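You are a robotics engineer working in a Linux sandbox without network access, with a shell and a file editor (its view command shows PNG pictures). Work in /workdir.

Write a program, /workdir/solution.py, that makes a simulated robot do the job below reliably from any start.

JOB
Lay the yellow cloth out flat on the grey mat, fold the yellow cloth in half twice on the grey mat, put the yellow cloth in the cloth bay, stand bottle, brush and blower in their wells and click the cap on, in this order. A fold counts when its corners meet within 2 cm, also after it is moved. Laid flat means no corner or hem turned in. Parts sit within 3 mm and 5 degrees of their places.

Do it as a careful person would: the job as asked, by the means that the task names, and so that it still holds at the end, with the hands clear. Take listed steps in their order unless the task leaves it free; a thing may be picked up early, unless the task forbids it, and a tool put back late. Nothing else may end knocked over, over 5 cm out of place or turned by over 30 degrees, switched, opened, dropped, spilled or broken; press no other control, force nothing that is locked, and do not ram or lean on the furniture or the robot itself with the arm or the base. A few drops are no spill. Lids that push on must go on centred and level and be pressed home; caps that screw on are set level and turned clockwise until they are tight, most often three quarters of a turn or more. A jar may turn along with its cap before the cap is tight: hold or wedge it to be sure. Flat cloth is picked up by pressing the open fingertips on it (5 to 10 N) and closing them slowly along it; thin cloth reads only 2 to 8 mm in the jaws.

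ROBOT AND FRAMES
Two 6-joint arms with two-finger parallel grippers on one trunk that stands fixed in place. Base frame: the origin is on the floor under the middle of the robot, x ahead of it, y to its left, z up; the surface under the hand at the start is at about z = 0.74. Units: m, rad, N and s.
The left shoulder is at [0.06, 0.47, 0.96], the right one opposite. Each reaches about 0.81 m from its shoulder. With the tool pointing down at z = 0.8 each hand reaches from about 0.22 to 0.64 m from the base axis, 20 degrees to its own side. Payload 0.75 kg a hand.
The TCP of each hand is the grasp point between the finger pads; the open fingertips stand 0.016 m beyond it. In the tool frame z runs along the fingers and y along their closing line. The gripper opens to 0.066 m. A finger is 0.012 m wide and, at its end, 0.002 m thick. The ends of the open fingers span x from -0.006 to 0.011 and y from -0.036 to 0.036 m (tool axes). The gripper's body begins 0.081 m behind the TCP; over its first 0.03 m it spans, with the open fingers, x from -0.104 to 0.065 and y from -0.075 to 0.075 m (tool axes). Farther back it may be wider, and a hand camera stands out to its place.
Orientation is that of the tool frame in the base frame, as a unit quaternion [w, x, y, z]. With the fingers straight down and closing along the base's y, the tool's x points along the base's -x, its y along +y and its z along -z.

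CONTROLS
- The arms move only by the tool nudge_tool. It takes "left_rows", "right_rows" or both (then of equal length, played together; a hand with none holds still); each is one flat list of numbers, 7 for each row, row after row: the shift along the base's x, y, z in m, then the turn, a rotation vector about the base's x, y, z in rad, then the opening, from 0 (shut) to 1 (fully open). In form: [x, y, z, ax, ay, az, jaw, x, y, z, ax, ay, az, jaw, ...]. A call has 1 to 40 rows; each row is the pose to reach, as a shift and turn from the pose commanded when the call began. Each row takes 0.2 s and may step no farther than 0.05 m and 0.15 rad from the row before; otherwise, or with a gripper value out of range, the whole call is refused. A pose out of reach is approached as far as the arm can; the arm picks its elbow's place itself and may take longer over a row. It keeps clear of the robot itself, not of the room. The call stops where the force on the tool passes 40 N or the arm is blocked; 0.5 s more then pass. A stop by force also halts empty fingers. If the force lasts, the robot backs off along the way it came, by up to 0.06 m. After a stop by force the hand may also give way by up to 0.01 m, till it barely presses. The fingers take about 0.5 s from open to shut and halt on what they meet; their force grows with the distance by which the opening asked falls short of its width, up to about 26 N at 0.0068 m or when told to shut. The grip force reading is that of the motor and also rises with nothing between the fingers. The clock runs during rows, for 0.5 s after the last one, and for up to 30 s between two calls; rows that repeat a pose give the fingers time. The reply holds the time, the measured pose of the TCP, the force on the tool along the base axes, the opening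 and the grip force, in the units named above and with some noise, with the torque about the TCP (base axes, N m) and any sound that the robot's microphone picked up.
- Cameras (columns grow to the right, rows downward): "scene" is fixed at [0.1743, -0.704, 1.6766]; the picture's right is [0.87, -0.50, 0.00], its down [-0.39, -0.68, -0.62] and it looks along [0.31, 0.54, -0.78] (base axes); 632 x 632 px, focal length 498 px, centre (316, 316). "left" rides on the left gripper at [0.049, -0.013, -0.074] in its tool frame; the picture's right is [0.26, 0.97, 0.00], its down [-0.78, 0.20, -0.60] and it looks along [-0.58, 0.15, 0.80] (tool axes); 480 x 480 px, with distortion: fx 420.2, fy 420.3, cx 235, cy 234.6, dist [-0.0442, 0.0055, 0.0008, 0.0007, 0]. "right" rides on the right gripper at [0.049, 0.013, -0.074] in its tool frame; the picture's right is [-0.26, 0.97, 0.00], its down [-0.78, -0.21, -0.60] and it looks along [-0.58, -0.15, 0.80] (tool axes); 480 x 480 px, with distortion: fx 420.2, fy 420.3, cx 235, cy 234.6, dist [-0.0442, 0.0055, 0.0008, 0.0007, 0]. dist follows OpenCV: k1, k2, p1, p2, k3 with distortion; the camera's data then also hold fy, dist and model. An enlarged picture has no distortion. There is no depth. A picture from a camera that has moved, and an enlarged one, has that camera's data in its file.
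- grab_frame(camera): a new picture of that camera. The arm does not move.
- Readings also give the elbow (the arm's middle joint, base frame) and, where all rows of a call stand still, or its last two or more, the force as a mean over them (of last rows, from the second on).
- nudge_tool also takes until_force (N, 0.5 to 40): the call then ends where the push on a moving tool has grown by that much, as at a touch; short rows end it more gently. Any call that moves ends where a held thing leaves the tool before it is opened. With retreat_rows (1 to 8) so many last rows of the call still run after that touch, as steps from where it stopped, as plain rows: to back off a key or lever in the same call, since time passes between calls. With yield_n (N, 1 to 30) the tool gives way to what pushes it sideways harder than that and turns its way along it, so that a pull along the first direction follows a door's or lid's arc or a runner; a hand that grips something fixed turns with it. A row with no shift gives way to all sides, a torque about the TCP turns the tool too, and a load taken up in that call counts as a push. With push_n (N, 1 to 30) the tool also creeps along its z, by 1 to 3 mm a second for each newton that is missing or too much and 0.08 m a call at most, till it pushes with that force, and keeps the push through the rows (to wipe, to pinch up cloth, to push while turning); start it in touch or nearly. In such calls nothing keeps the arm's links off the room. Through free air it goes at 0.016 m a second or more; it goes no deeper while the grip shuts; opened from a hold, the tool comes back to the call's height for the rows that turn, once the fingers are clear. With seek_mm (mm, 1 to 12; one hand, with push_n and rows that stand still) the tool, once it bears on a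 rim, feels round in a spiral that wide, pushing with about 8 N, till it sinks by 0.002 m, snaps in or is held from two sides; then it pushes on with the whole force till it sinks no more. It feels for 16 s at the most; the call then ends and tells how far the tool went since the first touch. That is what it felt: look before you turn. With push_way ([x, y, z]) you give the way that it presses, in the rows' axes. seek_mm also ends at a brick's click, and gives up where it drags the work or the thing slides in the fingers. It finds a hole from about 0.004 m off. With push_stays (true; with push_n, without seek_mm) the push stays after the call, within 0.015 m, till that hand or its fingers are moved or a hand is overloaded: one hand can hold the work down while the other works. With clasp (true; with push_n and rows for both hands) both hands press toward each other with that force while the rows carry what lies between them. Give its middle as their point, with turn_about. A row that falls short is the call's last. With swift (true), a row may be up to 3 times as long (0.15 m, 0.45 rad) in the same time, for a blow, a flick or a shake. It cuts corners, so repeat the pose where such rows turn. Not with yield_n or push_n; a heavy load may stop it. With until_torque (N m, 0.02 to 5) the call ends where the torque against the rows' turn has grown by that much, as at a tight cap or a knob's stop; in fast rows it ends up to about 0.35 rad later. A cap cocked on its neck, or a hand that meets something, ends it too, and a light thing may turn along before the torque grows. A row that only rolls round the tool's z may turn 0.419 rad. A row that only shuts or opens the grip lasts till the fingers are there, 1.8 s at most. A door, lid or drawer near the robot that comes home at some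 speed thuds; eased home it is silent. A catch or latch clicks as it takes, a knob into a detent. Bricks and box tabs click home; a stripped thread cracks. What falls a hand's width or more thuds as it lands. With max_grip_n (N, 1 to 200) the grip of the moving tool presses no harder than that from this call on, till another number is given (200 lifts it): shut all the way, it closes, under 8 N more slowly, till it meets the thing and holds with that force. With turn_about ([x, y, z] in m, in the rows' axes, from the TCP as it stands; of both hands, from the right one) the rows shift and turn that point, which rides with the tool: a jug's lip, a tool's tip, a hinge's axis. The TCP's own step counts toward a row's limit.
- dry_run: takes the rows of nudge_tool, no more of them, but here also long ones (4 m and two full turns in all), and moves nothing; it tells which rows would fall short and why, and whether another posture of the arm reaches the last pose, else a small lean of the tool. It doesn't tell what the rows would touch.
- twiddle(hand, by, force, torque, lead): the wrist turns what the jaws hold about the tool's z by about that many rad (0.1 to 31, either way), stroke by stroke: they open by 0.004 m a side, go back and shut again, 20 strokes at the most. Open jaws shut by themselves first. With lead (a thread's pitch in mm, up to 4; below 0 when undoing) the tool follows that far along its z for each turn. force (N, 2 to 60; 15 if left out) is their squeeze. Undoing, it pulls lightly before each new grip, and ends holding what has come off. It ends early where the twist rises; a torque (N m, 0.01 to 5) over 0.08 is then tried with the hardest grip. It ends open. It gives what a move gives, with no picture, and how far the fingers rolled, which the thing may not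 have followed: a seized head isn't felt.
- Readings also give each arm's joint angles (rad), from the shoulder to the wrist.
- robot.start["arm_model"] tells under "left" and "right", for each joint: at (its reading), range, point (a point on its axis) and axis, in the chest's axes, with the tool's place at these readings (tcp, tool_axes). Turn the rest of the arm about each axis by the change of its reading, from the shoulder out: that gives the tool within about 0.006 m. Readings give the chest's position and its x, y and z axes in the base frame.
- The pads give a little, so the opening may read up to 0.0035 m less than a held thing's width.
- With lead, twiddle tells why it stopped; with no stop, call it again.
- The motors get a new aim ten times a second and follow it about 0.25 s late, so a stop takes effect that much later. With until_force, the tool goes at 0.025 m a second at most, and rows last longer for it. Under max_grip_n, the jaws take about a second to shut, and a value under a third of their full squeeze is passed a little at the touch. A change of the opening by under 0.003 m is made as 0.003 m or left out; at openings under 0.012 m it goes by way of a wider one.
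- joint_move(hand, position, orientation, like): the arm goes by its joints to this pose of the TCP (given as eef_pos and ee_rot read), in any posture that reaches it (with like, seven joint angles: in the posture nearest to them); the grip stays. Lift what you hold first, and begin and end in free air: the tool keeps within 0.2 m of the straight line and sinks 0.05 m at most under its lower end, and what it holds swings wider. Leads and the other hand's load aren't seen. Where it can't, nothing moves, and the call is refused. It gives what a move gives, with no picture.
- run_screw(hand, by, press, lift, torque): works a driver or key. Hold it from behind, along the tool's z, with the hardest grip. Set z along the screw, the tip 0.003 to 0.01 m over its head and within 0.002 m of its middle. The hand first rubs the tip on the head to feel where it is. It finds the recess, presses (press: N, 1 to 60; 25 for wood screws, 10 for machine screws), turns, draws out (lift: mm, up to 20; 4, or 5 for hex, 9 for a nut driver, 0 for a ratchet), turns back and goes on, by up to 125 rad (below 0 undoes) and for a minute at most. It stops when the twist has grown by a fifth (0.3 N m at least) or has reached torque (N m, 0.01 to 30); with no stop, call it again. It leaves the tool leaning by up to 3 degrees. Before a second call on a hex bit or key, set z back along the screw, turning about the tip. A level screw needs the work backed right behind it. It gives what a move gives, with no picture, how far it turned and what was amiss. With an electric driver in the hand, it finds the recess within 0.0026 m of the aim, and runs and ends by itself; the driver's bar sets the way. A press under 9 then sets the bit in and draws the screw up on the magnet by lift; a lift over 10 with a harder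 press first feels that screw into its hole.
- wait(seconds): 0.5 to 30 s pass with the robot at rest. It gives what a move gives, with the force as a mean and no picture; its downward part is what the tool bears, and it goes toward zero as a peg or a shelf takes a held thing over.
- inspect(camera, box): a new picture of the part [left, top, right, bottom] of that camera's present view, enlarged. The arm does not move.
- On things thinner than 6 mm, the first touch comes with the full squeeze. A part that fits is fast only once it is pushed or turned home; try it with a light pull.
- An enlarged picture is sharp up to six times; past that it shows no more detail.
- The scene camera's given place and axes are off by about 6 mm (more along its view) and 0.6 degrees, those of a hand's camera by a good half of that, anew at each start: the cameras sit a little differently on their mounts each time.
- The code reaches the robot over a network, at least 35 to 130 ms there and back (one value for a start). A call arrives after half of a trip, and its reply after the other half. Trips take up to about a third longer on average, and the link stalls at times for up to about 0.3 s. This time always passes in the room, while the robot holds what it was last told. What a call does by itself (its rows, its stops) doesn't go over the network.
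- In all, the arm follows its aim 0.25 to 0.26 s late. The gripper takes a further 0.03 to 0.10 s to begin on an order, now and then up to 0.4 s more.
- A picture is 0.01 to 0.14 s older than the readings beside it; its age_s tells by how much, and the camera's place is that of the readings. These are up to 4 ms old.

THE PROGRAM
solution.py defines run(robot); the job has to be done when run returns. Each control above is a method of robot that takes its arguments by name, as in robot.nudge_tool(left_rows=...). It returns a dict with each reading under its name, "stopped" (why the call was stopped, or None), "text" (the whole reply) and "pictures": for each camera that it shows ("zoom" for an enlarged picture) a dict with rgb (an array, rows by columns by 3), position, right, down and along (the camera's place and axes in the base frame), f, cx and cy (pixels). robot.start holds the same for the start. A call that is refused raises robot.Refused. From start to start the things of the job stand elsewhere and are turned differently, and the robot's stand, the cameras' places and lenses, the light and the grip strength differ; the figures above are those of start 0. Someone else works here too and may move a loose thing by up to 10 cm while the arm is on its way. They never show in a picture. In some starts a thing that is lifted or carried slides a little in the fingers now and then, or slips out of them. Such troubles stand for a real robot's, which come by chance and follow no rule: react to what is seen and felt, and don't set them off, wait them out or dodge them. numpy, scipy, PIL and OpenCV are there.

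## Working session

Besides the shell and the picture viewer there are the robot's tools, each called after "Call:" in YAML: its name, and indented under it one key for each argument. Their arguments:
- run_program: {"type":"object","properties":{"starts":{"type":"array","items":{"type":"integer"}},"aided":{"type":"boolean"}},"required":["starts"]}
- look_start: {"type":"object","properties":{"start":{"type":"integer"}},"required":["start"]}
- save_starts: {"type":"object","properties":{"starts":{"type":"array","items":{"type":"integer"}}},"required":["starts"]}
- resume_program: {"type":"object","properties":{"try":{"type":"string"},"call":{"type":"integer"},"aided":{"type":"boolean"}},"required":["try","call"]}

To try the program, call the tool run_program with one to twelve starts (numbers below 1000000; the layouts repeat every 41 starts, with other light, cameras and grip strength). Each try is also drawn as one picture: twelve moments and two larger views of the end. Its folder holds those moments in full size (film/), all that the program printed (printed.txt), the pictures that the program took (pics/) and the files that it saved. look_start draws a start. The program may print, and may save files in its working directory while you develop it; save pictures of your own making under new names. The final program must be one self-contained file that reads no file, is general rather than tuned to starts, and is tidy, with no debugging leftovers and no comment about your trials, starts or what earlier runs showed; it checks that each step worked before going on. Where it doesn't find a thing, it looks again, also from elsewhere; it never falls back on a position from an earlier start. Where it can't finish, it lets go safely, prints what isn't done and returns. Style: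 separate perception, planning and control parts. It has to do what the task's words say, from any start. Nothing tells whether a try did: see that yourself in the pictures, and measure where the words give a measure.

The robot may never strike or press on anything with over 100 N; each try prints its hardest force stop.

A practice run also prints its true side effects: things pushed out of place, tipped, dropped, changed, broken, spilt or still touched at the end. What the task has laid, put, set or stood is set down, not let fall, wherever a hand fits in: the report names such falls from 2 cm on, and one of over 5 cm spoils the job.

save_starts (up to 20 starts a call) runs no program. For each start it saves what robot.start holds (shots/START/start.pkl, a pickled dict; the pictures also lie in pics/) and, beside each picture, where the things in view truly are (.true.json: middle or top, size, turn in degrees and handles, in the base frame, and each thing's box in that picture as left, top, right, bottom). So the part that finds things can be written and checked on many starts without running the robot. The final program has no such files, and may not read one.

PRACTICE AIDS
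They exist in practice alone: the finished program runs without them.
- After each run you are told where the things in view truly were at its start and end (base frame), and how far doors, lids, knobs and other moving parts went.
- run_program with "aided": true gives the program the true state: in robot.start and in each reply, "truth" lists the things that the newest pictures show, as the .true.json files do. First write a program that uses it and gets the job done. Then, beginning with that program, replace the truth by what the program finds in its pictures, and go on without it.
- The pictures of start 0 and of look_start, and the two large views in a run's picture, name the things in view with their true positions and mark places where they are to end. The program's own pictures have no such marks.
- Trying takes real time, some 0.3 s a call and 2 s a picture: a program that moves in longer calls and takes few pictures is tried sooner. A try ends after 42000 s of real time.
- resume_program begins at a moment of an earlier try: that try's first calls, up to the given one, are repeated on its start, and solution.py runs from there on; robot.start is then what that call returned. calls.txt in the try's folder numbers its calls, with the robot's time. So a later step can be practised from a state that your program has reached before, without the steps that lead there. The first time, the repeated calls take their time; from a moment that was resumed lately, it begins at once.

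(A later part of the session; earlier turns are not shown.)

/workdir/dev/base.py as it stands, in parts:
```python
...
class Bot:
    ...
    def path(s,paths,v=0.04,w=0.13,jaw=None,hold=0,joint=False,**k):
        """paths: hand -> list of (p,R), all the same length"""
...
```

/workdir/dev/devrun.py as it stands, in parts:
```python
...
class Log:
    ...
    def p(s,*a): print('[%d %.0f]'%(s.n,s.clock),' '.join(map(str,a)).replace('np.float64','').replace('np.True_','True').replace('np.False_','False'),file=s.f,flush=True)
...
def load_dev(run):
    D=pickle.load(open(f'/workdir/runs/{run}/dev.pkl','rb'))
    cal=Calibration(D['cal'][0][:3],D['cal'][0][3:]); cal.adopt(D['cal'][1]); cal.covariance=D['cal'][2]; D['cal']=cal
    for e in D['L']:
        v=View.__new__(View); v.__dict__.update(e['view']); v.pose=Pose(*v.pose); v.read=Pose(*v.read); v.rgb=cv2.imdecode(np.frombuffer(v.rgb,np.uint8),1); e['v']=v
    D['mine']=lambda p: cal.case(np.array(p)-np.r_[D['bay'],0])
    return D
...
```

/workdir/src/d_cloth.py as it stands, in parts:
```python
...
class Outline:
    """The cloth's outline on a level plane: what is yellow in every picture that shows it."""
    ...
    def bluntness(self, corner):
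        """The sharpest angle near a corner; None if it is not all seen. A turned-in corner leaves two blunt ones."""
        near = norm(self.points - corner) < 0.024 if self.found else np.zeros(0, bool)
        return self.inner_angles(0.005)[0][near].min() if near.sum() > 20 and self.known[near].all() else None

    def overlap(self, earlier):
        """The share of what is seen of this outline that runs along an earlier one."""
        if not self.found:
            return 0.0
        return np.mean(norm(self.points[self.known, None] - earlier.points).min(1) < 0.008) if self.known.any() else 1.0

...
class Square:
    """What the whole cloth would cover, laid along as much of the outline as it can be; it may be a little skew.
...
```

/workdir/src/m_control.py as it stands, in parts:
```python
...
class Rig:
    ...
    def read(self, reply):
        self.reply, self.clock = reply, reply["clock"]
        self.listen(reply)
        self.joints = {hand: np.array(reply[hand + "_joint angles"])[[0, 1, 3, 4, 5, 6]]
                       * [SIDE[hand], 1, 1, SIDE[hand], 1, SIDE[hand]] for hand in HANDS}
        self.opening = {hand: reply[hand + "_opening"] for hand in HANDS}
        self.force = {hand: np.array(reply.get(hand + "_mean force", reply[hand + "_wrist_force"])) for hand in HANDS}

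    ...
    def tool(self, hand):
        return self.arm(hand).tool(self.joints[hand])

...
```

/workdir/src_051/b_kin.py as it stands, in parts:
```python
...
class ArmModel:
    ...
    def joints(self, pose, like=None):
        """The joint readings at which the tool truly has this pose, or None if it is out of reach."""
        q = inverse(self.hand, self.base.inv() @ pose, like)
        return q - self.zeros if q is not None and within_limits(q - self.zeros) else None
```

```bash
cd /workdir/dev; cat > /tmp/t.py <<'E'
import sys; sys.path.insert(0,'/workdir/dev')
from devrun import *
for run in ('051_start20','051_start29','051_start32'):
    D=load_dev(run); cal=D['cal']; out=[]
    ev=[e for e in D['events'] if e['kind']=='outline']
    for e in ev:
        nxt=[x for x in D['L'] if x['n']>e['n'] and x['v'].camera!='scene'][:1]
        if nxt and cal.arm[nxt[0]['v'].camera].tool(nxt[0]['v'].joints[nxt[0]['v'].camera]).p[2]<.85:
            o=Outline([nxt[0]['v']],cal,TABLE+.004); E=type('E',(),dict(points=e['points'])); out.append((round(e['area']/.1,2),round(float(o.overlap(E)),2),int(o.known.sum())))
    print(run,out)
    e=[e for e in ev if e['stage']=='spread'][-1]; V=[x['v'] for x in D['L'] if x['n']<=e['n']][-2:]; o=Outline(V,cal); q=Square(o)
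    print([[ (lambda a:a and round(np.degrees(a)))(Outline([v],cal,detail=c).bluntness(c)) for v in V] for c in q.corners])
z=[x['v'] for x in D['L'] if x['v'].camera=='scene']; print(z[0].read.r[:,2],z[-1].read.r[:,2],z[0].centre,z[-1].centre,z[-1].focal,z[-1].size)
E
python /tmp/t.py; sed -n 1,12p /tmp/mock_start2/log.txt | cut -c1-200
```

```text
051_start20 [(np.float64(0.22), 0.4, 237), (np.float64(0.24), 0.5, 323), (np.float64(0.27), 0.27, 444), (np.float64(0.83), 0.98, 90), (np.float64(0.51), 1.0, 78)]
[[140, 115], [113, None], [None, 134], [123, None]]
[19 26] doubt [(16.0), (6.2)] 15 3 leaflet [245, 165, 0] -5
[19 26] cleared
[22 33] outline area 0.13 ([[413, 205, 750], [437, 131, 741], [525, 17, 742], [523, 210, 752]], 0.24) [((1.0), 0, 8), ((1.0), 2, 6), ((1.0), 3, 9)]
[24 36] pinch {'l': ([425, 189, 740], (-0.58), (0.0), (0.6508468588467169))}
[29 42] pinched {'l': (0, 2, [425, 190, 742], 0.003)} ([[425, 189, 740], [437, 131, 741], [525, 17, 742], [523, 210, 752]], 0.24)
[30 46] carried {'l': (0, 6, [418, -34, 755], 0.003)} ([[413, -36, 753], [437, 131, 741], [525, 17, 742], [523, 210, 752]], 0.24)
[32 49] released ([[413, -36, 753], [437, 131, 741], [525, 17, 742], [523, 210, 752]], 0.24)
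[36 54] outline area 0.18 ([[413, -36, 753], [437, 131, 741], [525, 17, 742], [523, 210, 752]], 0.24) [((1.0), 0, 5), ((1.0), 3, 9)]
[38 58] pinch {'r': ([418, -27, 740], (0.93), (0.0), (0.5081639231168374))}
[44 64] pinched {'r': (0, 5, [417, -27, 741], 0.003)} ([[421, -30, 740], [437, 131, 741], [525, 17, 742], [523, 210, 752]], 0.24)
[45 67] carried {'r': (0, 3, [425, -99, 826], 0.003)} ([[427, -100, 825], [437, 131, 741], [525, 17, 742], [523, 210, 752]], 0.24)
[49 71] outline area 0.20 ([[427, -100, 825], [437, 131, 741], [525, 17, 742], [523, 210, 752]], 0.24) [((1.0), 0, 5), ((1.0), 3, 9)]Traceback (most recent call last):
  File "/tmp/t.py", line 9, in <module>
    o=Outline([nxt[0]['v']],cal,TABLE+.004); E=type('E',(),dict(points=e['points'])); out.append((round(e['area']/.1,2),round(float(o.overlap(E)),2),int(o.known.sum())))
                                                                                                                                                         ^^^^^^^
AttributeError: 'Outline' object has no attribute 'known'
```

```bash
cd /workdir/dev; cat > /tmp/t.py <<'E'
import sys; sys.path.insert(0,'/workdir/dev')
from devrun import *
D=load_dev('051_start20')
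z=[x['v'] for x in D['L'] if x['v'].camera=='scene']; print(D['L'][0]['v'].camera,[(v.read.r[:,2],v.centre,v.focal,v.size) for v in z[:2]])
E
python /tmp/t.py; grep -n "def true_tool" -A10 ../src/b_kin.py
```

```text
right [(array([-0.0917,  0.8306, -0.5492]), array([402.8, 480.7]), array([1654.4, 1654.4]), array([632, 632])), (array([-0.0917,  0.8306, -0.5492]), array([ -8.7, 433.7]), array([1620.2, 1620.2]), array([632, 632]))]
174:    def true_tool(self, q, read):
175-        return self.tool(q) @ forward(self.hand, q).inv() @ read
176-
177-    def joints(self, pose, like=None):
178-        """The joint readings at which the tool truly has this pose, or None if it is out of reach."""
179-        q = inverse(self.hand, self.base.inv() @ pose, like)
180-        return q - self.zeros if q is not None and within_limits(q - self.zeros) else None
```

Call:
run_program:
  starts: [0,1,2,3,7,9,16,17,22,27,29,33]
  aided: true

```text
start 0: the program ran to its end; ended at 866 s after 598 calls; force stops 0; side effects: none; picture: runs/052_start0/film.png
truly, at the start (base frame, m): yellow cloth middle [0.488, 0.143, 0.76], its own corners [[0.402, 0.215, 0.747], [0.42, 0.145, 0.741], [0.536, 0.032, 0.741], [0.519, 0.241, 0.741]], 21% lying open; cloth bay top [0.473, -0.47, 0.752], turned -90.0 degrees; screen cleaner bottle middle [0.336, -0.267, 0.756], turned 178.0 degrees; red vent brush middle [0.323, -0.398, 0.79], turned -38.0 degrees; black dust blower middle [0.329, -0.565, 0.798], turned -90.0 degrees; blue spray cap middle [0.304, -0.499, 0.762], turned 94.0 degrees; cleaning board middle [0.467, -0.47, 0.744], turned -90.0 degrees; blue cleaning case middle [0.502, -0.47, 0.762], turned -90.0 degrees
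truly, at the end (base frame, m): yellow cloth middle [0.52, -0.069, 0.745], its own corners [[0.59, 0.003, 0.749], [0.59, 0.003, 0.741], [0.587, 0.003, 0.743], [0.587, 0.016, 0.744]], 26% lying open; grey mat top [0.485, -0.12, 0.74], turned -90.0 degrees; cloth bay top [0.473, -0.47, 0.752], turned -90.0 degrees; screen cleaner bottle middle [0.363, -0.647, 0.791], turned -158.0 degrees; red vent brush middle [0.33, -0.427, 0.79], turned -37.0 degrees; black dust blower middle [0.329, -0.565, 0.798], turned -90.0 degrees; blue spray cap middle [0.304, -0.499, 0.762], turned 94.0 degrees; blue cleaning case middle [0.502, -0.47, 0.762], turned -90.0 degrees; cleaning board middle [0.467, -0.47, 0.744], turned -90.0 degrees; white lead plug middle [0.596, -0.643, 0.752], turned 0.0 degrees; white lead middle [0.69, -0.643, 0.751]; grey lead plug middle [0.583, -0.703, 0.752], turned -2.0 degrees; grey lead middle [0.69, -0.703, 0.751]; lead board middle [0.69, -0.698, 0.744], turned -90.0 degrees; blue lead plug middle [0.553, -0.758, 0.752], turned -4.0 degrees; leaflet middle [0.833, -0.246, 0.873], turned -80.0 degrees
None 00:41:04
spreading: the corner is no longer there
[292] FLAT after 195 0.99 sides [316, 317, 312, 315] skew 0.6 z [1, 8, 7, 6] at [460, -97] 207
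[335] F1 far/near [0, 2, 7] [0, 9, 10] sheet [321, 164, 314, 143] 8 excess 12 229
[397] f2 {'first': [-1, 2, 0], 'second': [0, 0, 0], 'back': 0, 'tail': [-24, 18], 'apart': 98, 'goal': [5, 3, 0], 'pin': True}
[411] F2 max 18 near-far [4, 8, 6] sheet [171, 178, 158, 153] 13 excess 25 283
the cloth: the second fold is uneven
spreading: no second corner is in reach
[762] FLAT after 350 0.99 sides [316, 311, 317, 314] skew 0.5 z [3, 2, 4, 4] at [441, -101] 526
[800] F1 far/near [-4, 0, 3] [0, 6, 4] sheet [318, 159, 315, 151] 9 excess 12 548
[860] f2 {'first': [-2, -2, 0], 'second': [0, 0, 0], 'back': 0, 'tail': [-23, 20], 'apart': 98, 'goal': [1, 2, 0], 'pin': True}
[866] TIME UP f2
real 6127

start 1: the program ran to its end; ended at 860 s after 491 calls; force stops 0; side effects: screen cloth is still touched; picture: runs/052_start1/film.png
truly, at the start (base frame, m): yellow cloth middle [0.542, 0.27, 0.762], its own corners [[0.436, 0.292, 0.75], [0.502, 0.207, 0.741], [0.625, 0.208, 0.741], [0.519, 0.377, 0.741]], 21% lying open; cloth bay top [0.473, -0.47, 0.752], turned -90.0 degrees; screen cleaner bottle middle [0.375, -0.262, 0.756], turned 179.0 degrees; red vent brush middle [0.309, -0.464, 0.79], turned 61.0 degrees; black dust blower middle [0.337, -0.68, 0.758], turned -179.0 degrees; blue spray cap middle [0.321, -0.54, 0.762], turned -52.0 degrees; blue cleaning case middle [0.502, -0.47, 0.762], turned -90.0 degrees; cleaning board middle [0.467, -0.47, 0.744], turned -90.0 degrees; white lead plug middle [0.596, -0.643, 0.752], turned 0.0 degrees; leaflet middle [0.801, -0.159, 0.873], turned -98.0 degrees
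truly, at the end (base frame, m): yellow cloth middle [0.426, -0.054, 0.779], its own corners [[0.459, 0.146, 0.833], [0.448, -0.12, 0.758], [0.394, -0.215, 0.741], [0.409, -0.064, 0.744]], 23% lying open; grey mat top [0.485, -0.12, 0.74], turned -90.0 degrees; cloth bay top [0.473, -0.47, 0.752], turned -90.0 degrees; screen cleaner bottle middle [0.387, -0.648, 0.791], turned -144.0 degrees; red vent brush middle [0.309, -0.464, 0.79], turned 61.0 degrees; black dust blower middle [0.337, -0.68, 0.758], turned -179.0 degrees; blue spray cap middle [0.321, -0.54, 0.762], turned -52.0 degrees; cleaning board middle [0.467, -0.47, 0.744], turned -90.0 degrees; leaflet middle [0.801, -0.159, 0.873], turned -98.0 degrees; blue cleaning case middle [0.502, -0.47, 0.762], turned -90.0 degrees
None 00:41:03
[93] searched blower err [0.8, 1.9, 1.2] tilt 93 seen 90.4
[301] FLAT after 207 0.98 sides [312, 311, 317, 315] skew 1.0 z [1, 7, 1, 3] at [441, -100] 207
[340] F1 far/near [-2, -2, 0] [1, 4, 2] sheet [319, 165, 320, 142] 9 excess 13 228
[403] f2 {'first': [0, 3, 0], 'second': [0, 0, 0], 'back': 12, 'tail': [-24, 17], 'apart': 98, 'goal': [1, 0, 0], 'pin': False}
[417] F2 max 25 near-far [0, 17, 6] sheet [170, 177, 161, 156] 20 excess 28 282
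the cloth: the second fold is uneven
spreading: the cloth slipped out
[860] TIME UP spread
real 6247

start 2: the program ran to its end; ended at 860 s after 568 calls; force stops 0; side effects: screen cloth is still touched; picture: runs/052_start2/film.png
truly, at the start (base frame, m): yellow cloth middle [0.498, 0.123, 0.76], its own corners [[0.409, 0.2, 0.75], [0.433, 0.126, 0.741], [0.521, 0.012, 0.742], [0.519, 0.205, 0.752]], 24% lying open; cloth bay top [0.473, -0.47, 0.752], turned -90.0 degrees; screen cleaner bottle middle [0.323, -0.343, 0.799], turned 158.0 degrees; red vent brush middle [0.329, -0.498, 0.79], turned -90.0 degrees; black dust blower middle [0.329, -0.565, 0.798], turned -90.0 degrees; blue spray cap middle [0.329, -0.44, 0.762], turned -90.0 degrees; cleaning board middle [0.467, -0.47, 0.744], turned -90.0 degrees; blue cleaning case middle [0.502, -0.47, 0.762], turned -90.0 degrees; white lead plug middle [0.596, -0.643, 0.752], turned 0.0 degrees
truly, at the end (base frame, m): yellow cloth middle [0.422, -0.149, 0.78], its own corners [[0.467, -0.151, 0.76], [0.433, -0.15, 0.749], [0.416, -0.209, 0.813], [0.414, -0.184, 0.805]], 14% lying open; grey mat top [0.485, -0.12, 0.74], turned -90.0 degrees; cloth bay top [0.473, -0.47, 0.752], turned -90.0 degrees; screen cleaner bottle middle [0.363, -0.643, 0.791], turned 113.0 degrees; red vent brush middle [0.329, -0.498, 0.79], turned -90.0 degrees; black dust blower middle [0.329, -0.565, 0.798], turned -90.0 degrees; blue spray cap middle [0.329, -0.44, 0.762], turned -90.0 degrees; cleaning board middle [0.467, -0.47, 0.744], turned -90.0 degrees; blue cleaning case middle [0.502, -0.47, 0.762], turned -90.0 degrees; leaflet middle [0.814, -0.009, 0.873], turned -95.0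 degrees
None 00:41:50
[525] FLAT after 460 1.0 sides [313, 314, 309, 317] skew -0.8 z [1, 4, 1, 4] at [467, -97] 382
[564] F1 far/near [1, -2, 2] [6, 2, 2] sheet [328, 160, 315, 151] 10 excess 16 404
[631] f2 {'first': [-1, -2, 0], 'second': [0, 0, 0], 'back': 24, 'tail': [-23, 20], 'apart': 104, 'goal': [5, 2, 0], 'pin': False}
[646] F2 max 30 near-far [3, 24, 6] sheet [162, 178, 163, 158] 26 excess 36 458
the cloth: the second fold is uneven
spreading: no second corner is in reach
spreading: no second corner is in reach
spreading: the cloth slipped out
spreading: no second corner is in reach
spreading: no second corner is in reach
[860] TIME UP spread
real 6093

start 3: the program ran to its end; ended at 485 s after 303 calls; force stops 0; side effects: none; picture: runs/052_start3/film.png
truly, at the start (base frame, m): yellow cloth middle [0.528, 0.272, 0.758], its own corners [[0.437, 0.341, 0.745], [0.431, 0.246, 0.741], [0.608, 0.191, 0.742], [0.555, 0.381, 0.741]], 24% lying open; cloth bay top [0.473, -0.42, 0.752], turned -90.0 degrees; screen cleaner bottle middle [0.318, -0.313, 0.799], turned 10.0 degrees; red vent brush middle [0.304, -0.456, 0.79], turned 25.0 degrees; black dust blower middle [0.329, -0.515, 0.798], turned -90.0 degrees; blue spray cap middle [0.329, -0.39, 0.762], turned -90.0 degrees; cleaning board middle [0.467, -0.42, 0.744], turned -90.0 degrees; blue cleaning case middle [0.502, -0.42, 0.762], turned -90.0 degrees
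truly, at the end (base frame, m): yellow cloth middle [0.438, 0.006, 0.751], its own corners [[0.402, 0.181, 0.754], [0.493, 0.048, 0.741], [0.416, -0.201, 0.741], [0.419, -0.025, 0.741]], 34% lying open; grey mat top [0.485, -0.07, 0.74], turned -90.0 degrees; cloth bay top [0.473, -0.42, 0.752], turned -90.0 degrees; screen cleaner bottle middle [0.364, -0.595, 0.791], turned -35.0 degrees; red vent brush middle [0.304, -0.456, 0.79], turned 25.0 degrees; black dust blower middle [0.329, -0.515, 0.798], turned -90.0 degrees; blue spray cap middle [0.329, -0.39, 0.762], turned -90.0 degrees; cleaning board middle [0.467, -0.42, 0.744], turned -90.0 degrees; blue cleaning case middle [0.502, -0.42, 0.762], turned -90.0 degrees; leaflet middle [0.752, -0.041, 0.873], turned -93.0 degrees; white lead plug middle [0.596, -0.593, 0.752], turned 0.0 degrees
None 00:41:02
[254] FLAT after 186 0.99 sides [315, 317, 313, 315] skew 0.9 z [2, 3, 1, 10] at [466, -64] 173
[295] F1 far/near [2, -5, -2] [4, 9, 0] sheet [319, 153, 317, 155] 7 excess 10 195
[357] f2 {'first': [-1, 0, 0], 'second': [0, 0, 0], 'back': 36, 'tail': [-21, 24], 'apart': 99, 'goal': [3, 2, 0], 'pin': False}
[372] F2 max 23 near-far [0, 15, 8] sheet [159, 175, 172, 156] 13 excess 22 248
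the cloth: the second fold is uneven
spreading: no second corner is in reach
[485] ERR [('job.py', 4), ('jobs.py', 63), ('q_job.py', 57), ('q_job.py', 30), ('n_cloth.py', 324)] TypeError('only length-1 arrays can be converted to Python scalars')
real 3624

start 7: the program ran to its end; ended at 620 s after 476 calls; force stops 1, the hardest at 40 N; side effects: none; picture: runs/052_start7/film.png
truly, at the start (base frame, m): yellow cloth middle [0.58, 0.338, 0.759], its own corners [[0.463, 0.362, 0.747], [0.513, 0.298, 0.741], [0.648, 0.248, 0.742], [0.602, 0.436, 0.741]], 28% lying open; cloth bay top [0.473, -0.37, 0.752], turned -90.0 degrees; screen cleaner bottle middle [0.307, -0.289, 0.799], turned -148.0 degrees; red vent brush middle [0.304, -0.39, 0.79], turned 98.0 degrees; black dust blower middle [0.328, -0.486, 0.798], turned -170.0 degrees; blue spray cap middle [0.329, -0.34, 0.762], turned -90.0 degrees; cleaning board middle [0.467, -0.37, 0.744], turned -90.0 degrees; blue cleaning case middle [0.502, -0.37, 0.762], turned -90.0 degrees; white lead plug middle [0.596, -0.543, 0.752], turned 0.0 degrees; grey lead plug middle [0.583, -0.603, 0.752], turned -2.0 degrees; white lead middle [0.69, -0.543, 0.751]
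truly, at the end (base frame, m): yellow cloth middle [0.468, -0.371, 0.759], its own corners [[0.555, -0.309, 0.759], [0.553, -0.301, 0.758], [0.541, -0.318, 0.775], [0.521, -0.313, 0.759]], 25% lying open; grey mat top [0.485, -0.02, 0.74], turned -90.0 degrees; cloth bay top [0.473, -0.37, 0.752], turned -90.0 degrees; screen cleaner bottle middle [0.602, -0.307, 0.803], turned -148.0 degrees; red vent brush middle [0.601, -0.367, 0.794], turned 142.0 degrees; black dust blower middle [0.6, -0.427, 0.802], turned -125.0 degrees; blue spray cap middle [0.329, -0.34, 0.762], turned -90.0 degrees; cleaning board middle [0.467, -0.37, 0.744], turned -90.0 degrees; blue cleaning case middle [0.502, -0.37, 0.762], turned -90.0 degrees; white lead plug middle [0.596, -0.543, 0.752], turned 0.0 degrees; grey lead plug middle [0.583, -0.603, 0.752], turned -2.0 degrees; blue lead plug middle [0.553, -0.658, 0.752], turned -4.0 degrees
None 00:41:47
[316] FLAT after 252 1.0 sides [314, 298, 301, 315] skew -2.0 z [1, 5, 19, 4] at [504, -27] 246
[355] F1 far/near [-1, -5, 0] [19, -11, 19] sheet [320, 156, 312, 156] 8 excess 11 268
[414] f2 {'first': [-3, 1, 0], 'second': [0, 0, 0], 'back': 0, 'tail': [-26, 24], 'apart': 124, 'goal': [6, 0, 0], 'pin': True}
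[428] F2 max 38 near-far [-26, -11, 9] sheet [161, 165, 153, 155] 12 excess 17 321
[461] BAY max 35 [69, 60, 763] outline [-80, -89] [83, 73] excess 10 348
[506] sits bottle True true [1.1, 1.2, -0.2] 0
[544] sits brush True true [0.3, -1.2, 0.0] 0
[576] sits blower True true [-0.9, 1.1, 0.0] 0
seating the cap: the cap is out of reach
seating the cap: the cap is out of reach
seating the cap: the cap is out of reach
seating the cap: the cap is out of reach
seating the cap: the cap is out of reach
seating the cap: the cap is out of reach
seating the cap: the cap is out of reach
seating the cap: the cap is out of reach
[616] STOPPED the cap is not in its place
real 3534

start 9: the program ran to its end; ended at 745 s after 554 calls; force stops 0; side effects: none; picture: runs/052_start9/film.png
truly, at the start (base frame, m): yellow cloth middle [0.527, 0.246, 0.758], its own corners [[0.435, 0.32, 0.754], [0.461, 0.255, 0.741], [0.574, 0.145, 0.744], [0.567, 0.328, 0.757]], 22% lying open; grey mat top [0.435, -0.07, 0.74], turned -90.0 degrees; cloth bay top [0.423, -0.42, 0.752], turned -90.0 degrees; screen cleaner bottle middle [0.308, -0.218, 0.756], turned -3.0 degrees; red vent brush middle [0.265, -0.463, 0.79], turned 170.0 degrees; black dust blower middle [0.278, -0.545, 0.798], turned -73.0 degrees; blue spray cap middle [0.279, -0.39, 0.762], turned -90.0 degrees; leaflet middle [0.722, -0.014, 0.873], turned -74.0 degrees; cleaning board middle [0.417, -0.42, 0.744], turned -90.0 degrees; blue cleaning case middle [0.452, -0.42, 0.762], turned -90.0 degrees
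truly, at the end (base frame, m): yellow cloth middle [0.419, -0.429, 0.756], its own corners [[0.497, -0.361, 0.755], [0.494, -0.359, 0.754], [0.488, -0.346, 0.759], [0.491, -0.346, 0.753]], 26% lying open; grey mat top [0.435, -0.07, 0.74], turned -90.0 degrees; cloth bay top [0.412, -0.413, 0.752], turned -89.0 degrees; screen cleaner bottle middle [0.54, -0.348, 0.803], turned 12.0 degrees; red vent brush middle [0.539, -0.407, 0.794], turned -117.0 degrees; black dust blower middle [0.54, -0.468, 0.802], turned -104.0 degrees; blue spray cap middle [0.54, -0.348, 0.844], turned -108.0 degrees; cleaning board middle [0.417, -0.42, 0.744], turned -90.0 degrees; blue cleaning case middle [0.441, -0.412, 0.762], turned -89.0 degrees; white lead plug middle [0.546, -0.593, 0.752], turned 0.0 degrees
None 00:41:50
[313] FLAT after 242 0.97 sides [309, 317, 313, 312] skew -1.6 z [1, 1, 6, 4] at [418, -69] 225
[354] F1 far/near [2, 1, 2] [3, 4, 6] sheet [319, 162, 323, 149] 6 excess 11 247
[414] f2 {'first': [0, 4, 0], 'second': [0, 0, 0], 'back': 0, 'tail': [-22, 20], 'apart': 104, 'goal': [2, -1, 0], 'pin': False}
[429] F2 max 19 near-far [-5, 13, 3] sheet [153, 165, 168, 156] 10 excess 14 300
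[463] BAY max 18 [80, 59, 755] outline [-77, -101] [89, 65] excess 14 327
[494] sits bottle True true [1.1, 1.6, -0.2] 0
seating the brush: the brush does not go in
[644] sits brush True true [-0.5, 1.0, 0.0] 0
[677] sits blower True true [-0.1, 1.7, 0.0] 0
seating the cap: the cap is no longer there
[741] sits cap True true [0.9, 1.7, -1.2] 0
[741] DONE []
real 4017

start 16: the program ran to its end; ended at 828 s after 593 calls; force stops 0; side effects: none; picture: runs/052_start16/film.png
truly, at the start (base frame, m): yellow cloth middle [0.41, 0.174, 0.76], its own corners [[0.318, 0.222, 0.747], [0.342, 0.174, 0.741], [0.465, 0.068, 0.743], [0.413, 0.272, 0.741]], 21% lying open; grey mat top [0.435, -0.17, 0.74], turned -90.0 degrees; cloth bay top [0.423, -0.52, 0.752], turned -90.0 degrees; screen cleaner bottle middle [0.279, -0.425, 0.799], turned -90.0 degrees; red vent brush middle [0.383, -0.38, 0.782], turned -71.0 degrees; black dust blower middle [0.276, -0.584, 0.798], turned 170.0 degrees; blue spray cap middle [0.279, -0.49, 0.762], turned -90.0 degrees; cleaning board middle [0.417, -0.52, 0.744], turned -90.0 degrees; blue cleaning case middle [0.452, -0.52, 0.762], turned -90.0 degrees; leaflet middle [0.74, -0.3, 0.873], turned -99.0 degrees
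truly, at the end (base frame, m): yellow cloth middle [0.424, -0.528, 0.757], its own corners [[0.504, -0.454, 0.765], [0.483, -0.445, 0.753], [0.487, -0.453, 0.756], [0.507, -0.451, 0.754]], 27% lying open; grey mat top [0.435, -0.17, 0.74], turned -90.0 degrees; cloth bay top [0.422, -0.518, 0.752], turned -90.0 degrees; screen cleaner bottle middle [0.549, -0.456, 0.803], turned -89.0 degrees; red vent brush middle [0.549, -0.514, 0.794], turned -79.0 degrees; black dust blower middle [0.548, -0.577, 0.802], turned 149.0 degrees; blue spray cap middle [0.549, -0.456, 0.844], turned -93.0 degrees; cleaning board middle [0.417, -0.52, 0.744], turned -90.0 degrees; blue cleaning case middle [0.451, -0.518, 0.762], turned -90.0 degrees
None 00:41:50
[535] FLAT after 444 0.99 sides [313, 312, 310, 314] skew 0.3 z [7, 12, 6, 3] at [385, -150] 374
[572] F1 far/near [-2, 0, 10] [1, 4, 4] sheet [316, 161, 323, 149] 10 excess 14 395
[635] f2 {'first': [1, 11, 0], 'second': [0, 0, 0], 'back': 12, 'tail': [-23, 19], 'apart': 112, 'goal': [0, -1, 0], 'pin': True}
[649] F2 max 18 near-far [2, 3, 9] sheet [160, 166, 168, 156] 10 excess 14 449
[684] BAY max 26 [72, 69, 757] outline [-82, -95] [88, 74] excess 12 476
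[715] sits bottle True true [1.1, 0.7, -0.2] 0
[747] sits brush True true [-0.9, 0.6, 0.0] 0
[784] sits blower True true [-0.8, -0.7, 0.0] 0
[824] sits cap True true [-0.6, 0.5, -1.2] 0
[824] DONE []
real 4624

start 17: the program ran to its end; ended at 861 s after 439 calls; force stops 1, the hardest at 40 N; side effects: screen cloth is still touched; picture: runs/052_start17/film.png
truly, at the start (base frame, m): yellow cloth middle [0.496, 0.171, 0.76], its own corners [[0.392, 0.208, 0.753], [0.443, 0.12, 0.741], [0.589, 0.069, 0.743], [0.462, 0.258, 0.741]], 23% lying open; grey mat top [0.485, -0.17, 0.74], turned -90.0 degrees; cloth bay top [0.473, -0.52, 0.752], turned -90.0 degrees; screen cleaner bottle middle [0.3, -0.321, 0.756], turned -180.0 degrees; red vent brush middle [0.321, -0.493, 0.79], turned 141.0 degrees; black dust blower middle [0.315, -0.619, 0.798], turned -149.0 degrees; blue spray cap middle [0.322, -0.442, 0.762], turned -9.0 degrees; cleaning board middle [0.467, -0.52, 0.744], turned -90.0 degrees; blue cleaning case middle [0.502, -0.52, 0.762], turned -90.0 degrees
truly, at the end (base frame, m): yellow cloth middle [0.416, -0.079, 0.758], its own corners [[0.415, -0.218, 0.816], [0.425, -0.111, 0.741], [0.46, -0.017, 0.771], [0.327, -0.153, 0.758]], 23% lying open; grey mat top [0.485, -0.17, 0.74], turned -90.0 degrees; cloth bay top [0.473, -0.52, 0.752], turned -90.0 degrees; screen cleaner bottle middle [0.362, -0.695, 0.791], turned 99.0 degrees; red vent brush middle [0.321, -0.493, 0.79], turned 141.0 degrees; black dust blower middle [0.315, -0.619, 0.798], turned -149.0 degrees; blue spray cap middle [0.322, -0.442, 0.762], turned -9.0 degrees; cleaning board middle [0.467, -0.52, 0.744], turned -90.0 degrees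; blue cleaning case middle [0.502, -0.52, 0.762], turned -90.0 degrees; leaflet middle [0.814, -0.234, 0.873], turned -77.0 degrees
None 00:41:43
spreading: the cloth slipped out
spreading: a pinch came up empty
[860] TIME UP spread
real 6684

start 22: the program ran to its end; ended at 866 s after 418 calls; force stops 0; side effects: screen cloth is still touched; picture: runs/052_start22/film.png
truly, at the start (base frame, m): yellow cloth middle [0.448, 0.125, 0.761], its own corners [[0.377, 0.207, 0.746], [0.378, 0.127, 0.741], [0.451, -0.001, 0.742], [0.471, 0.217, 0.741]], 21% lying open; grey mat top [0.485, -0.17, 0.74], turned -90.0 degrees; cloth bay top [0.473, -0.52, 0.752], turned -90.0 degrees; screen cleaner bottle middle [0.323, -0.393, 0.799], turned 81.0 degrees; red vent brush middle [0.337, -0.538, 0.79], turned -139.0 degrees; black dust blower middle [0.307, -0.469, 0.798], turned 10.0 degrees; blue spray cap middle [0.379, -0.373, 0.752], turned 179.0 degrees; cleaning board middle [0.467, -0.52, 0.744], turned -90.0 degrees; blue cleaning case middle [0.502, -0.52, 0.762], turned -90.0 degrees
truly, at the end (base frame, m): yellow cloth middle [0.426, 0.012, 0.753], its own corners [[0.407, 0.111, 0.757], [0.428, 0.024, 0.746], [0.422, -0.209, 0.768], [0.369, 0.043, 0.75]], 25% lying open; grey mat top [0.485, -0.17, 0.74], turned -90.0 degrees; cloth bay top [0.473, -0.52, 0.752], turned -90.0 degrees; screen cleaner bottle middle [0.33, -0.624, 0.799], turned 67.0 degrees; red vent brush middle [0.337, -0.538, 0.79], turned -139.0 degrees; black dust blower middle [0.312, -0.719, 0.79], turned -6.0 degrees; blue spray cap middle [0.388, -0.696, 0.754], turned -90.0 degrees; cleaning board middle [0.467, -0.52, 0.744], turned -90.0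 degrees; blue cleaning case middle [0.502, -0.52, 0.762], turned -90.0 degrees; leaflet middle [0.771, -0.091, 0.873], turned -110.0 degrees
truly, parts that move: top spares cabinet drawer slides from 0 (shut) to 315 (open) mm: 0 at the start, 0 to 0 on the way, 0 at the end
None 00:41:03
[866] TIME UP spread
real 6229

start 27: the program ran to its end; ended at 866 s after 504 calls; force stops 0; side effects: screen cloth is still touched; picture: runs/052_start27/film.png
truly, at the start (base frame, m): yellow cloth middle [0.416, 0.137, 0.76], its own corners [[0.313, 0.194, 0.754], [0.356, 0.112, 0.741], [0.493, 0.058, 0.741], [0.436, 0.239, 0.741]], 22% lying open; grey mat top [0.435, -0.17, 0.74], turned -90.0 degrees; cloth bay top [0.423, -0.52, 0.752], turned -90.0 degrees; screen cleaner bottle middle [0.283, -0.326, 0.756], turned 179.0 degrees; red vent brush middle [0.292, -0.466, 0.79], turned -139.0 degrees; black dust blower middle [0.279, -0.615, 0.798], turned -90.0 degrees; blue spray cap middle [0.366, -0.366, 0.752], turned 175.0 degrees; cleaning board middle [0.417, -0.52, 0.744], turned -90.0 degrees; blue cleaning case middle [0.452, -0.52, 0.762], turned -90.0 degrees; leaflet middle [0.712, -0.269, 0.873], turned -88.0 degrees
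truly, at the end (base frame, m): yellow cloth middle [0.382, -0.149, 0.743], its own corners [[0.245, -0.292, 0.749], [0.256, -0.013, 0.759], [0.534, -0.002, 0.752], [0.504, -0.298, 0.741]], 85% lying open; grey mat top [0.435, -0.17, 0.74], turned -90.0 degrees; cloth bay top [0.423, -0.52, 0.752], turned -90.0 degrees; screen cleaner bottle middle [0.312, -0.695, 0.791], turned -160.0 degrees; red vent brush middle [0.292, -0.466, 0.79], turned -139.0 degrees; black dust blower middle [0.279, -0.615, 0.798], turned -90.0 degrees; cleaning board middle [0.417, -0.52, 0.744], turned -90.0 degrees; blue cleaning case middle [0.452, -0.52, 0.762], turned -90.0 degrees; leaflet middle [0.712, -0.269, 0.873], turned -88.0 degrees
None 00:41:45
[455] FLAT after 342 0.98 sides [313, 314, 313, 311] skew 0.1 z [5, 6, 4, 17] at [422, -143] 297
[497] F1 far/near [-4, 10, 5] [-1, 7, 7] sheet [315, 168, 322, 138] 12 excess 17 319
[559] f2 {'first': [2, 8, 0], 'second': [0, 0, 0], 'back': 0, 'tail': [-24, 21], 'apart': 100, 'goal': [1, -4, 0], 'pin': False}
[573] F2 max 27 near-far [7, -4, 11] sheet [155, 150, 173, 155] 27 excess 38 371
the cloth: the second fold is uneven
spreading: no second corner is in reach
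spreading: no second corner is in reach
[866] TIME UP spread
real 6009

start 29: the program ran to its end; ended at 862 s after 526 calls; force stops 1, the hardest at 40 N; side effects: screen cloth is still touched; picture: runs/052_start29/film.png
truly, at the start (base frame, m): yellow cloth middle [0.511, 0.185, 0.762], its own corners [[0.412, 0.22, 0.745], [0.441, 0.128, 0.741], [0.577, 0.077, 0.741], [0.485, 0.276, 0.741]], 21% lying open; grey mat top [0.485, -0.17, 0.74], turned -90.0 degrees; cloth bay top [0.473, -0.52, 0.752], turned -90.0 degrees; screen cleaner bottle middle [0.356, -0.315, 0.756], turned 180.0 degrees; red vent brush middle [0.315, -0.525, 0.79], turned 44.0 degrees; black dust blower middle [0.325, -0.45, 0.798], turned -25.0 degrees; blue spray cap middle [0.404, -0.676, 0.752], turned -174.0 degrees; cleaning board middle [0.467, -0.52, 0.744], turned -90.0 degrees
truly, at the end (base frame, m): yellow cloth middle [0.432, -0.012, 0.803], its own corners [[0.458, 0.139, 0.837], [0.454, 0.13, 0.842], [0.459, -0.155, 0.791], [0.468, -0.134, 0.759]], 15% lying open; grey mat top [0.485, -0.17, 0.74], turned -90.0 degrees; cloth bay top [0.473, -0.52, 0.752], turned -90.0 degrees; screen cleaner bottle middle [0.328, -0.622, 0.799], turned 141.0 degrees; red vent brush middle [0.315, -0.525, 0.79], turned 44.0 degrees; black dust blower middle [0.311, -0.695, 0.79], turned -69.0 degrees; blue spray cap middle [0.404, -0.676, 0.752], turned -174.0 degrees; leaflet middle [0.817, -0.187, 0.873], turned -105.0 degrees; cleaning board middle [0.467, -0.52, 0.744], turned -90.0 degrees; blue cleaning case middle [0.502, -0.52, 0.762], turned -90.0 degrees
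None 00:41:03
clearing the way: the bottle has slipped out
[347] FLAT after 250 0.97 sides [315, 314, 312, 313] skew 0.6 z [1, 6, 1, 5] at [460, -142] 264
[386] F1 far/near [2, 1, 2] [6, 7, 2] sheet [321, 167, 317, 143] 12 excess 16 286
[447] f2 {'first': [0, 1, 0], 'second': [0, 0, 0], 'back': 12, 'tail': [-23, 19], 'apart': 101, 'goal': [2, 2, 0], 'pin': True}
[461] F2 max 24 near-far [-6, 16, 9] sheet [162, 189, 167, 153] 13 excess 36 339
the cloth: the second fold is uneven
spreading: no second corner is in reach
[862] TIME UP spread
real 6457

start 33: the program ran to its end; ended at 609 s after 473 calls; force stops 0; side effects: none; picture: runs/052_start33/film.png
truly, at the start (base frame, m): yellow cloth middle [0.559, 0.194, 0.76], its own corners [[0.446, 0.218, 0.747], [0.51, 0.151, 0.741], [0.661, 0.146, 0.741], [0.538, 0.267, 0.744]], 21% lying open; grey mat top [0.485, -0.12, 0.74], turned -90.0 degrees; cloth bay top [0.473, -0.47, 0.752], turned -90.0 degrees; screen cleaner bottle middle [0.328, -0.268, 0.756], turned 179.0 degrees; red vent brush middle [0.329, -0.498, 0.79], turned -90.0 degrees; black dust blower middle [0.311, -0.567, 0.798], turned -114.0 degrees; blue spray cap middle [0.329, -0.44, 0.762], turned -90.0 degrees; cleaning board middle [0.467, -0.47, 0.744], turned -90.0 degrees; blue cleaning case middle [0.502, -0.47, 0.762], turned -90.0 degrees
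truly, at the end (base frame, m): yellow cloth middle [0.475, -0.454, 0.76], its own corners [[0.518, -0.373, 0.796], [0.503, -0.375, 0.803], [0.545, -0.408, 0.782], [0.547, -0.404, 0.774]], 27% lying open; grey mat top [0.485, -0.12, 0.74], turned -90.0 degrees; cloth bay top [0.474, -0.47, 0.752], turned -90.0 degrees; screen cleaner bottle middle [0.602, -0.407, 0.803], turned 103.0 degrees; red vent brush middle [0.601, -0.466, 0.794], turned -60.0 degrees; black dust blower middle [0.6, -0.528, 0.802], turned -144.0 degrees; blue spray cap middle [0.602, -0.407, 0.844], turned -91.0 degrees; cleaning board middle [0.467, -0.47, 0.744], turned -90.0 degrees; blue cleaning case middle [0.503, -0.47, 0.762], turned -90.0 degrees
None 00:41:03
spreading: the corner is no longer there
[254] FLAT after 186 0.98 sides [317, 317, 312, 313] skew 1.1 z [1, 6, 8, 6] at [462, -88] 199
[293] F1 far/near [2, -2, 1] [1, 3, 9] sheet [320, 154, 320, 155] 5 excess 8 221
[349] f2 {'first': [0, 5, 0], 'second': [0, 0, 0], 'back': 0, 'tail': [-27, 21], 'apart': 107, 'goal': [0, -1, 0], 'pin': False}
[363] F2 max 12 near-far [-1, 8, 3] sheet [161, 161, 159, 156] 7 excess 10 272
[399] BAY max 60 [55, 79, 789] outline [-88, -87] [88, 97] excess 38 302
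[430] sits bottle True true [0.3, 1.1, -0.2] 0
[462] sits brush True true [-0.8, 0.2, 0.0] 0
[493] sits blower True true [-0.8, -0.3, 0.0] 0
seating the cap: the cap does not go in
[605] sits cap True true [0.2, 1.1, -1.2] 0
[605] DONE []
real 3534
```

```bash
cd /workdir; python dev/story.py 052_2:0:530 052_16:0:540 052_17 052_22 052_27:0:460 | cut -c1-230
```

```text
== 052_2:0:530
 71: A0.23 pinch l0@26/2.0
 100: A0.31 pinch r0@19/8.2
 124: A0.36 pinch r0@16/2.0 l3@9/2.7 str 238 => lay FLIP
 168: A0.91 sk-5.7 z[1,37,5,1] sup0.72 q-1.8 [9,21,29,6] {0:9,16:21,32:29,22:30} T[6,64,83,3] E[] [r96 s106,,,] pinch l2@25/3.1 r1@23/3.1 => lay
 209: A0.95 sk-8.9 z[3,9,18,14] sup0.68 q-2.5 [5,2,31,16] {32:31,48:16} T[2,10,69,11] E[] [l116 r82 s68,l82 s103,,l87] => draw [34, 5]
 229: A0.98 sk-9.7 z[1,5,10,10] sup0.82 q-1.0 [3,1,35,7] {32:35} T[1,5,73,2] E[] [l118 r82 s78,l91 s103,,l98] => draw [-41, -6]
 252: A0.99 sk-9.6 z[1,5,14,3] sup0.88 q-1.7 [2,3,34,3] {32:34} T[5,6,70,1] E[] [l109 r88 s83,l85 s103,,l95] => draw [48, 2]
 272: A1.00 sk-9.3 z[1,6,14,3] sup0.80 q-1.5 [2,1,34,3] {32:34} T[4,4,68,1] E[] [l116 r91 s86,l83 s106,,l98] pinch l2@19/2.3 r1@19/3.1 => lay FLIP
 310: A0.91 sk4.0 z[2,23,12,1] sup0.66 q1.0 [5,10,32,41] {16:10,32:32,48:41,20:27} T[3,31,90,68] E[] [r92 s95,l37 s117,,] pinch l3@17/3.1 r0@25/2.7 str 246 => lay
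 350: A0.75 sk-2.6 z[12,6,2,4] sup0.43 q-0.8 [10,4,56,47] {0:10,32:56,48:47,40:75,57:43} T[4,5,66,47] pinch l2@20/2.7 r1@19/1.6 => lay FLIP
 394: A0.94 sk-1.5 z[-4,1,1,7] sup0.68 q0.8 [24,3,16,7] {0:24,32:16} T[8,2,12,4] E[32] [,l117 s95,r160 s145,l67] pinch l3@11/2.7 r0@17/3.5 => lay
 438: A0.97 sk-2.3 z[1,1,5,6] sup0.84 q0.7 [4,9,10,4] {16:9,32:10,25:10} T[1,7,27,2] E[] [l104 s81,l66 s30,r99 s112,l82] => draw [-35, -43]
 460: A1.00 sk-2.1 z[1,1,4,4] sup0.89 q0.0 [3,5,12,4] {32:12} T[2,3,19,2] E[] [l107 r93 s88,l104 s53,r103 s110,l94] => draw [35, 2]
 484: A1.00 sk-0.8 z[1,3,1,4] sup0.88 q0.2 [2,3,7,2] {} T[1,3,9,1] E[32] [l106 r93 s92,l115 s70,r111 s122,l98] => draw [-25, 0]
 503: A1.01 sk-1.1 z[1,3,1,4] sup0.89 q-0.2 [2,0,4,3] {} T[2,3,8,1] E[16,32] [l109 r93 s99,l124 s76,r109 s126,l101] => draw [33, -1]
 525: A1.01 sk-0.8 z[1,4,1,4] sup0.88 q-0.5 [1,1,6,4] {} T[3,4,6,1] E[32] [l111 r102 s92,l116 s76,r112 s134,l98]
== 052_16:0:540
 96: A0.19 pinch l2@15/4.9
 123: A0.28 pinch r2@24/6.1
 146: A0.54 pinch r2@23/2.7 l0@18/6.8 str 354 => lay (opposite)
 185: A0.54 !!STOP stopped in row 3 (right hand): the held thing left the  pinch l3@12/2.7 r2@9/2.1 str 287 => lay FLIP
 243: A0.87 sk4.2 z[32,1,5,3] sup0.68 q1.7 [38,11,4,39] {0:38,16:11,48:39,52:40} T[43,9,5,66] E[16] [,l150 s100,l- r82,] pinch l0@15/3.1 r1@18/3.4 => lay
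 288: A0.97 sk2.6 z[6,1,5,25] sup0.80 q1.0 [6,10,16,18] {16:10,32:16,48:18} T[3,10,14,19] E[48] [r98,l77 r92 s48,,s162] => draw [-54, -23]
 315: A0.99 sk2.4 z[2,1,5,27] sup0.84 q1.0 [4,6,12,19] {32:12,48:19} T[2,3,9,18] E[48] [r97,l102 s29,l43,l121 s161] => draw [31, -5]
 339: A1.00 sk3.0 z[3,1,5,26] sup0.93 q1.2 [5,4,4,9] {} T[3,1,3,18] E[16,48] [,l126 s39,,r108 s160] => draw [-29, 0]
 358: A1.00 sk2.7 z[2,1,5,26] sup0.92 q1.0 [4,4,3,8] {} T[1,1,3,17] E[16,48] [r98,l134 s43,r54,s162] => unskew 2.9
 382: A0.99 sk0.3 z[2,1,5,26] sup0.94 q-1.8 [4,6,3,11] {48:11} T[1,4,4,17] E[16,48] [r98,l124 s50,r54,r115 s148] => draw [43, -8]
 404: A0.99 sk0.7 z[2,1,5,25] sup0.93 q-1.2 [3,4,4,15] {48:15} T[2,2,2,19] E[48] [r96,l118 s41,r58,r109 s163] !!STOP stopped in row 3 (right hand): the held thing left the  pinch l3@29/2.5 r2@5/3.0 str 254 => lay FLIP
 445: A0.89 sk4.4 z[9,20,18,4] sup0.58 q-3.2 [6,29,9,10] {16:29,48:10,12:18,22:49} T[5,78,16,7] pinch l0@17/2.6 r1@21/2.9 => lay
 488: A0.97 sk-1.2 z[21,10,12,6] sup0.80 q0.8 [20,4,4,8] {0:20} T[16,3,10,7] E[] [,l60 s65,l119 r97,l103 s99] => draw [35, 5]
 512: A1.00 sk-0.2 z[18,12,6,4] sup0.88 q0.5 [13,4,1,4] {0:13} T[9,4,5,3] E[48] [r95,l65 s61,,r123 s106] => draw [-30, -1]
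 535: A1.00 sk0.3 z[7,12,6,3] sup0.92 q0.0 [5,4,3,2] {} T[1,5,5,1] E[] [r87,l66 s68,l111 r93,l101 s116]
== 052_17
 73: A0.20 pinch l0@29/7.8
 101: A0.37 pinch r0@27/1.7
 119: A0.45 pinch r0@27/1.7 l2@13/0.9 !!FAILED spread the cloth slipped out ['spread_once', 'stretch
 146: A0.34 pinch l2@18/3.2
 176: A0.30 pinch r2@11/7.0
 202: A0.20 pinch r2@11/4.8 l1@14/4.1 str 184 => lay FLIP
 242: A0.23 pinch r0@22/2.2
 273: A0.49 pinch r0@23/2.0 l2@30/2.4 str 368 => lay (opposite)
 308: A0.37 !!STOP stopped in row 4 (right hand): the force on the tool pa pinch l1@81/4.3 r0@26/0.0 pinch l1@81/4.1 r0@12/0.0 !!FAILED spread a pinch came up empty ['spread_once', 'pinch_t
 345: A0.38 pinch l2@103/2.2 r0@19/2.7 str 347 => lay (opposite)
 390: A0.42 !!STOP stopped in row 2 (right hand): the held thing left the  pinch l3@40/0.2 r0@19/2.4 pinch l3@28/7.7 r0@19/2.4 str 202 => lay FLIP
 450: A0.54 !!STOP stopped in row 2 (right hand): the held thing left the  pinch r2@13/2.2
 478: A0.37 pinch r2@13/2.0 l0@35/3.6 str 342 => lay (opposite)
 522: A0.37 pinch l3@17/3.4 r2@11/3.7 str 259 => lay FLIP
 571: A0.53 pinch r2@35/2.6
 603: A0.39 pinch r2@35/2.4 l0@29/2.7 str 365 => lay (opposite)
 643: A0.34 pinch l1@11/7.7 r2@25/0.0 pinch l1@11/7.7 r2@13/3.1 str 214 => lay FLIP
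 704: A0.42 pinch r3@17/4.1
 736: A0.48 pinch r3@15/3.6 l1@2/3.4 str 372 => lay (opposite)
 771: A0.39 !!STOP stopped in row 1 (right hand): the held thing left the  pinch l2@83/2.6 r3@16/9.2 str 273 => lay FLIP
 821: A0.48 pinch r0@19/2.7
 853: A0.29
== 052_22
 148: A0.20 pinch r2@22/2.6
 167: A0.40 pinch r2@21/2.6 l0@20/2.4 str 367 => lay (opposite)
 206: A0.52 pinch r2@19/1.9
 234: A0.46 pinch r2@19/1.9 l0@28/2.9 str 371 => lay (opposite)
 274: A0.45 pinch r2@18/7.0
 307: A0.47 pinch r2@17/2.2 l0@29/2.4 str 370 => lay (opposite)
 346: A0.43 pinch l0@14/1.9 r3@76/2.2 str 324 => lay FLIP
 399: A0.63 sup0.47 q-0.5 [160,3,33,56] {0:160,32:33,48:56} T[219,1,35,71] pinch l0@32/0.0 r1@5/0.0 pinch l0@21/2.9 r1@36/2.4 str 239 => lay
 462: A0.64 sup0.41 q-4.5 [66,106,13,9] {0:66,16:106,32:13,48:9,4:68,22:79} T[68,127,17,39] !!STOP stopped in row 1 (left hand): the held thing left the t pinch l3@24/2.6 r2@22/1.9 str 217 => lay FLIP
 502: A0.66 sup0.40 q0.8 [11,40,81,87] {0:11,16:40,32:81,48:87,24:60} T[13,94,132,134] !!STOP stopped in row 3 (left hand): the held thing left the t pinch l0@26/4.3 r1@20/2.9 str 200 => lay
 552: A0.53 pinch r2@18/3.6
 584: A0.36 pinch r2@18/1.7 l0@25/2.4 str 370 => lay (opposite)
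 626: A0.42 pinch r2@16/4.6
 661: A0.40 pinch r2@14/2.4 l0@18/3.1 str 367 => lay (opposite)
 697: A0.45 pinch l0@18/2.4 r3@50/3.6 str 295 => lay FLIP
 753: A0.67 sup0.56 q-1.5 [140,9,10,68] {0:140,16:9,32:10,48:68} T[213,11,15,109] pinch l0@21/4.3 r1@3/2.6 str 220 => lay
 798: A0.71 sk8.1 z[8,1,9,2] sup0.46 q-1.5 [4,29,66,84] {16:29,32:66,48:84,20:25,41:78} T[1,45,115,146] pinch r2@26/2.6
 831: A0.35 pinch r2@25/2.6 l0@38/7.9 str 353
== 052_27:0:460
 119: A0.20 pinch l2@12/3.6
 152: A0.31 pinch r2@16/7.2
 176: A0.48 pinch r2@15/2.8 l0@20/6.8 str 357 => lay (opposite)
 213: A0.38 pinch l0@23/8.0 r3@20/2.8 str 276 => lay FLIP
 278: A0.97 sk-2.1 z[24,5,1,10] sup0.78 q-2.3 [13,5,8,9] {0:13,48:9} T[9,7,5,7] E[] [s-,l78 s57,l- s118,r65 s58] pinch l0@20/2.8 r1@12/2.4 => lay
 323: A0.95 sk0.5 z[6,8,14,20] sup0.71 q0.8 [5,12,10,14] {16:12,32:10,48:14} T[3,9,15,8] E[] [r80 s109,l86 r34 s29,r58 s54,s52] => draw [-45, -30]
 350: A0.97 sk1.6 z[6,8,6,19] sup0.81 q1.2 [7,9,8,12] {48:12} T[2,5,6,5] E[48] [l66 r86 s110,l92 s30,r91 s111,l122 s54] => draw [41, -1]
 378: A0.98 sk1.8 z[6,8,5,19] sup0.92 q0.2 [3,9,2,11] {48:11} T[1,6,6,8] E[] [s114,l100 s29,l93 s112,r74 s52] => draw [-33, 2]
 400: A0.99 sk1.5 z[5,8,4,18] sup0.93 q0.0 [4,2,1,11] {} T[2,7,4,5] E[32,48] [l74 r88 s108,l94 s33,r110 s123,l126 s55] => draw [40, -1]
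 427: A0.99 sk1.6 z[5,6,5,17] sup0.95 q0.8 [3,7,1,6] {} T[1,4,5,5] E[] [s110,l100 s50,l83 s114,r75 s57] => unskew 2.4
 455: A1.00 sk0.1 z[5,6,4,17] sup0.93 q-1.0 [2,6,1,3] {} T[2,4,3,6] E[32] [s113,l107 s48,l90 s126,r75 s57]
```

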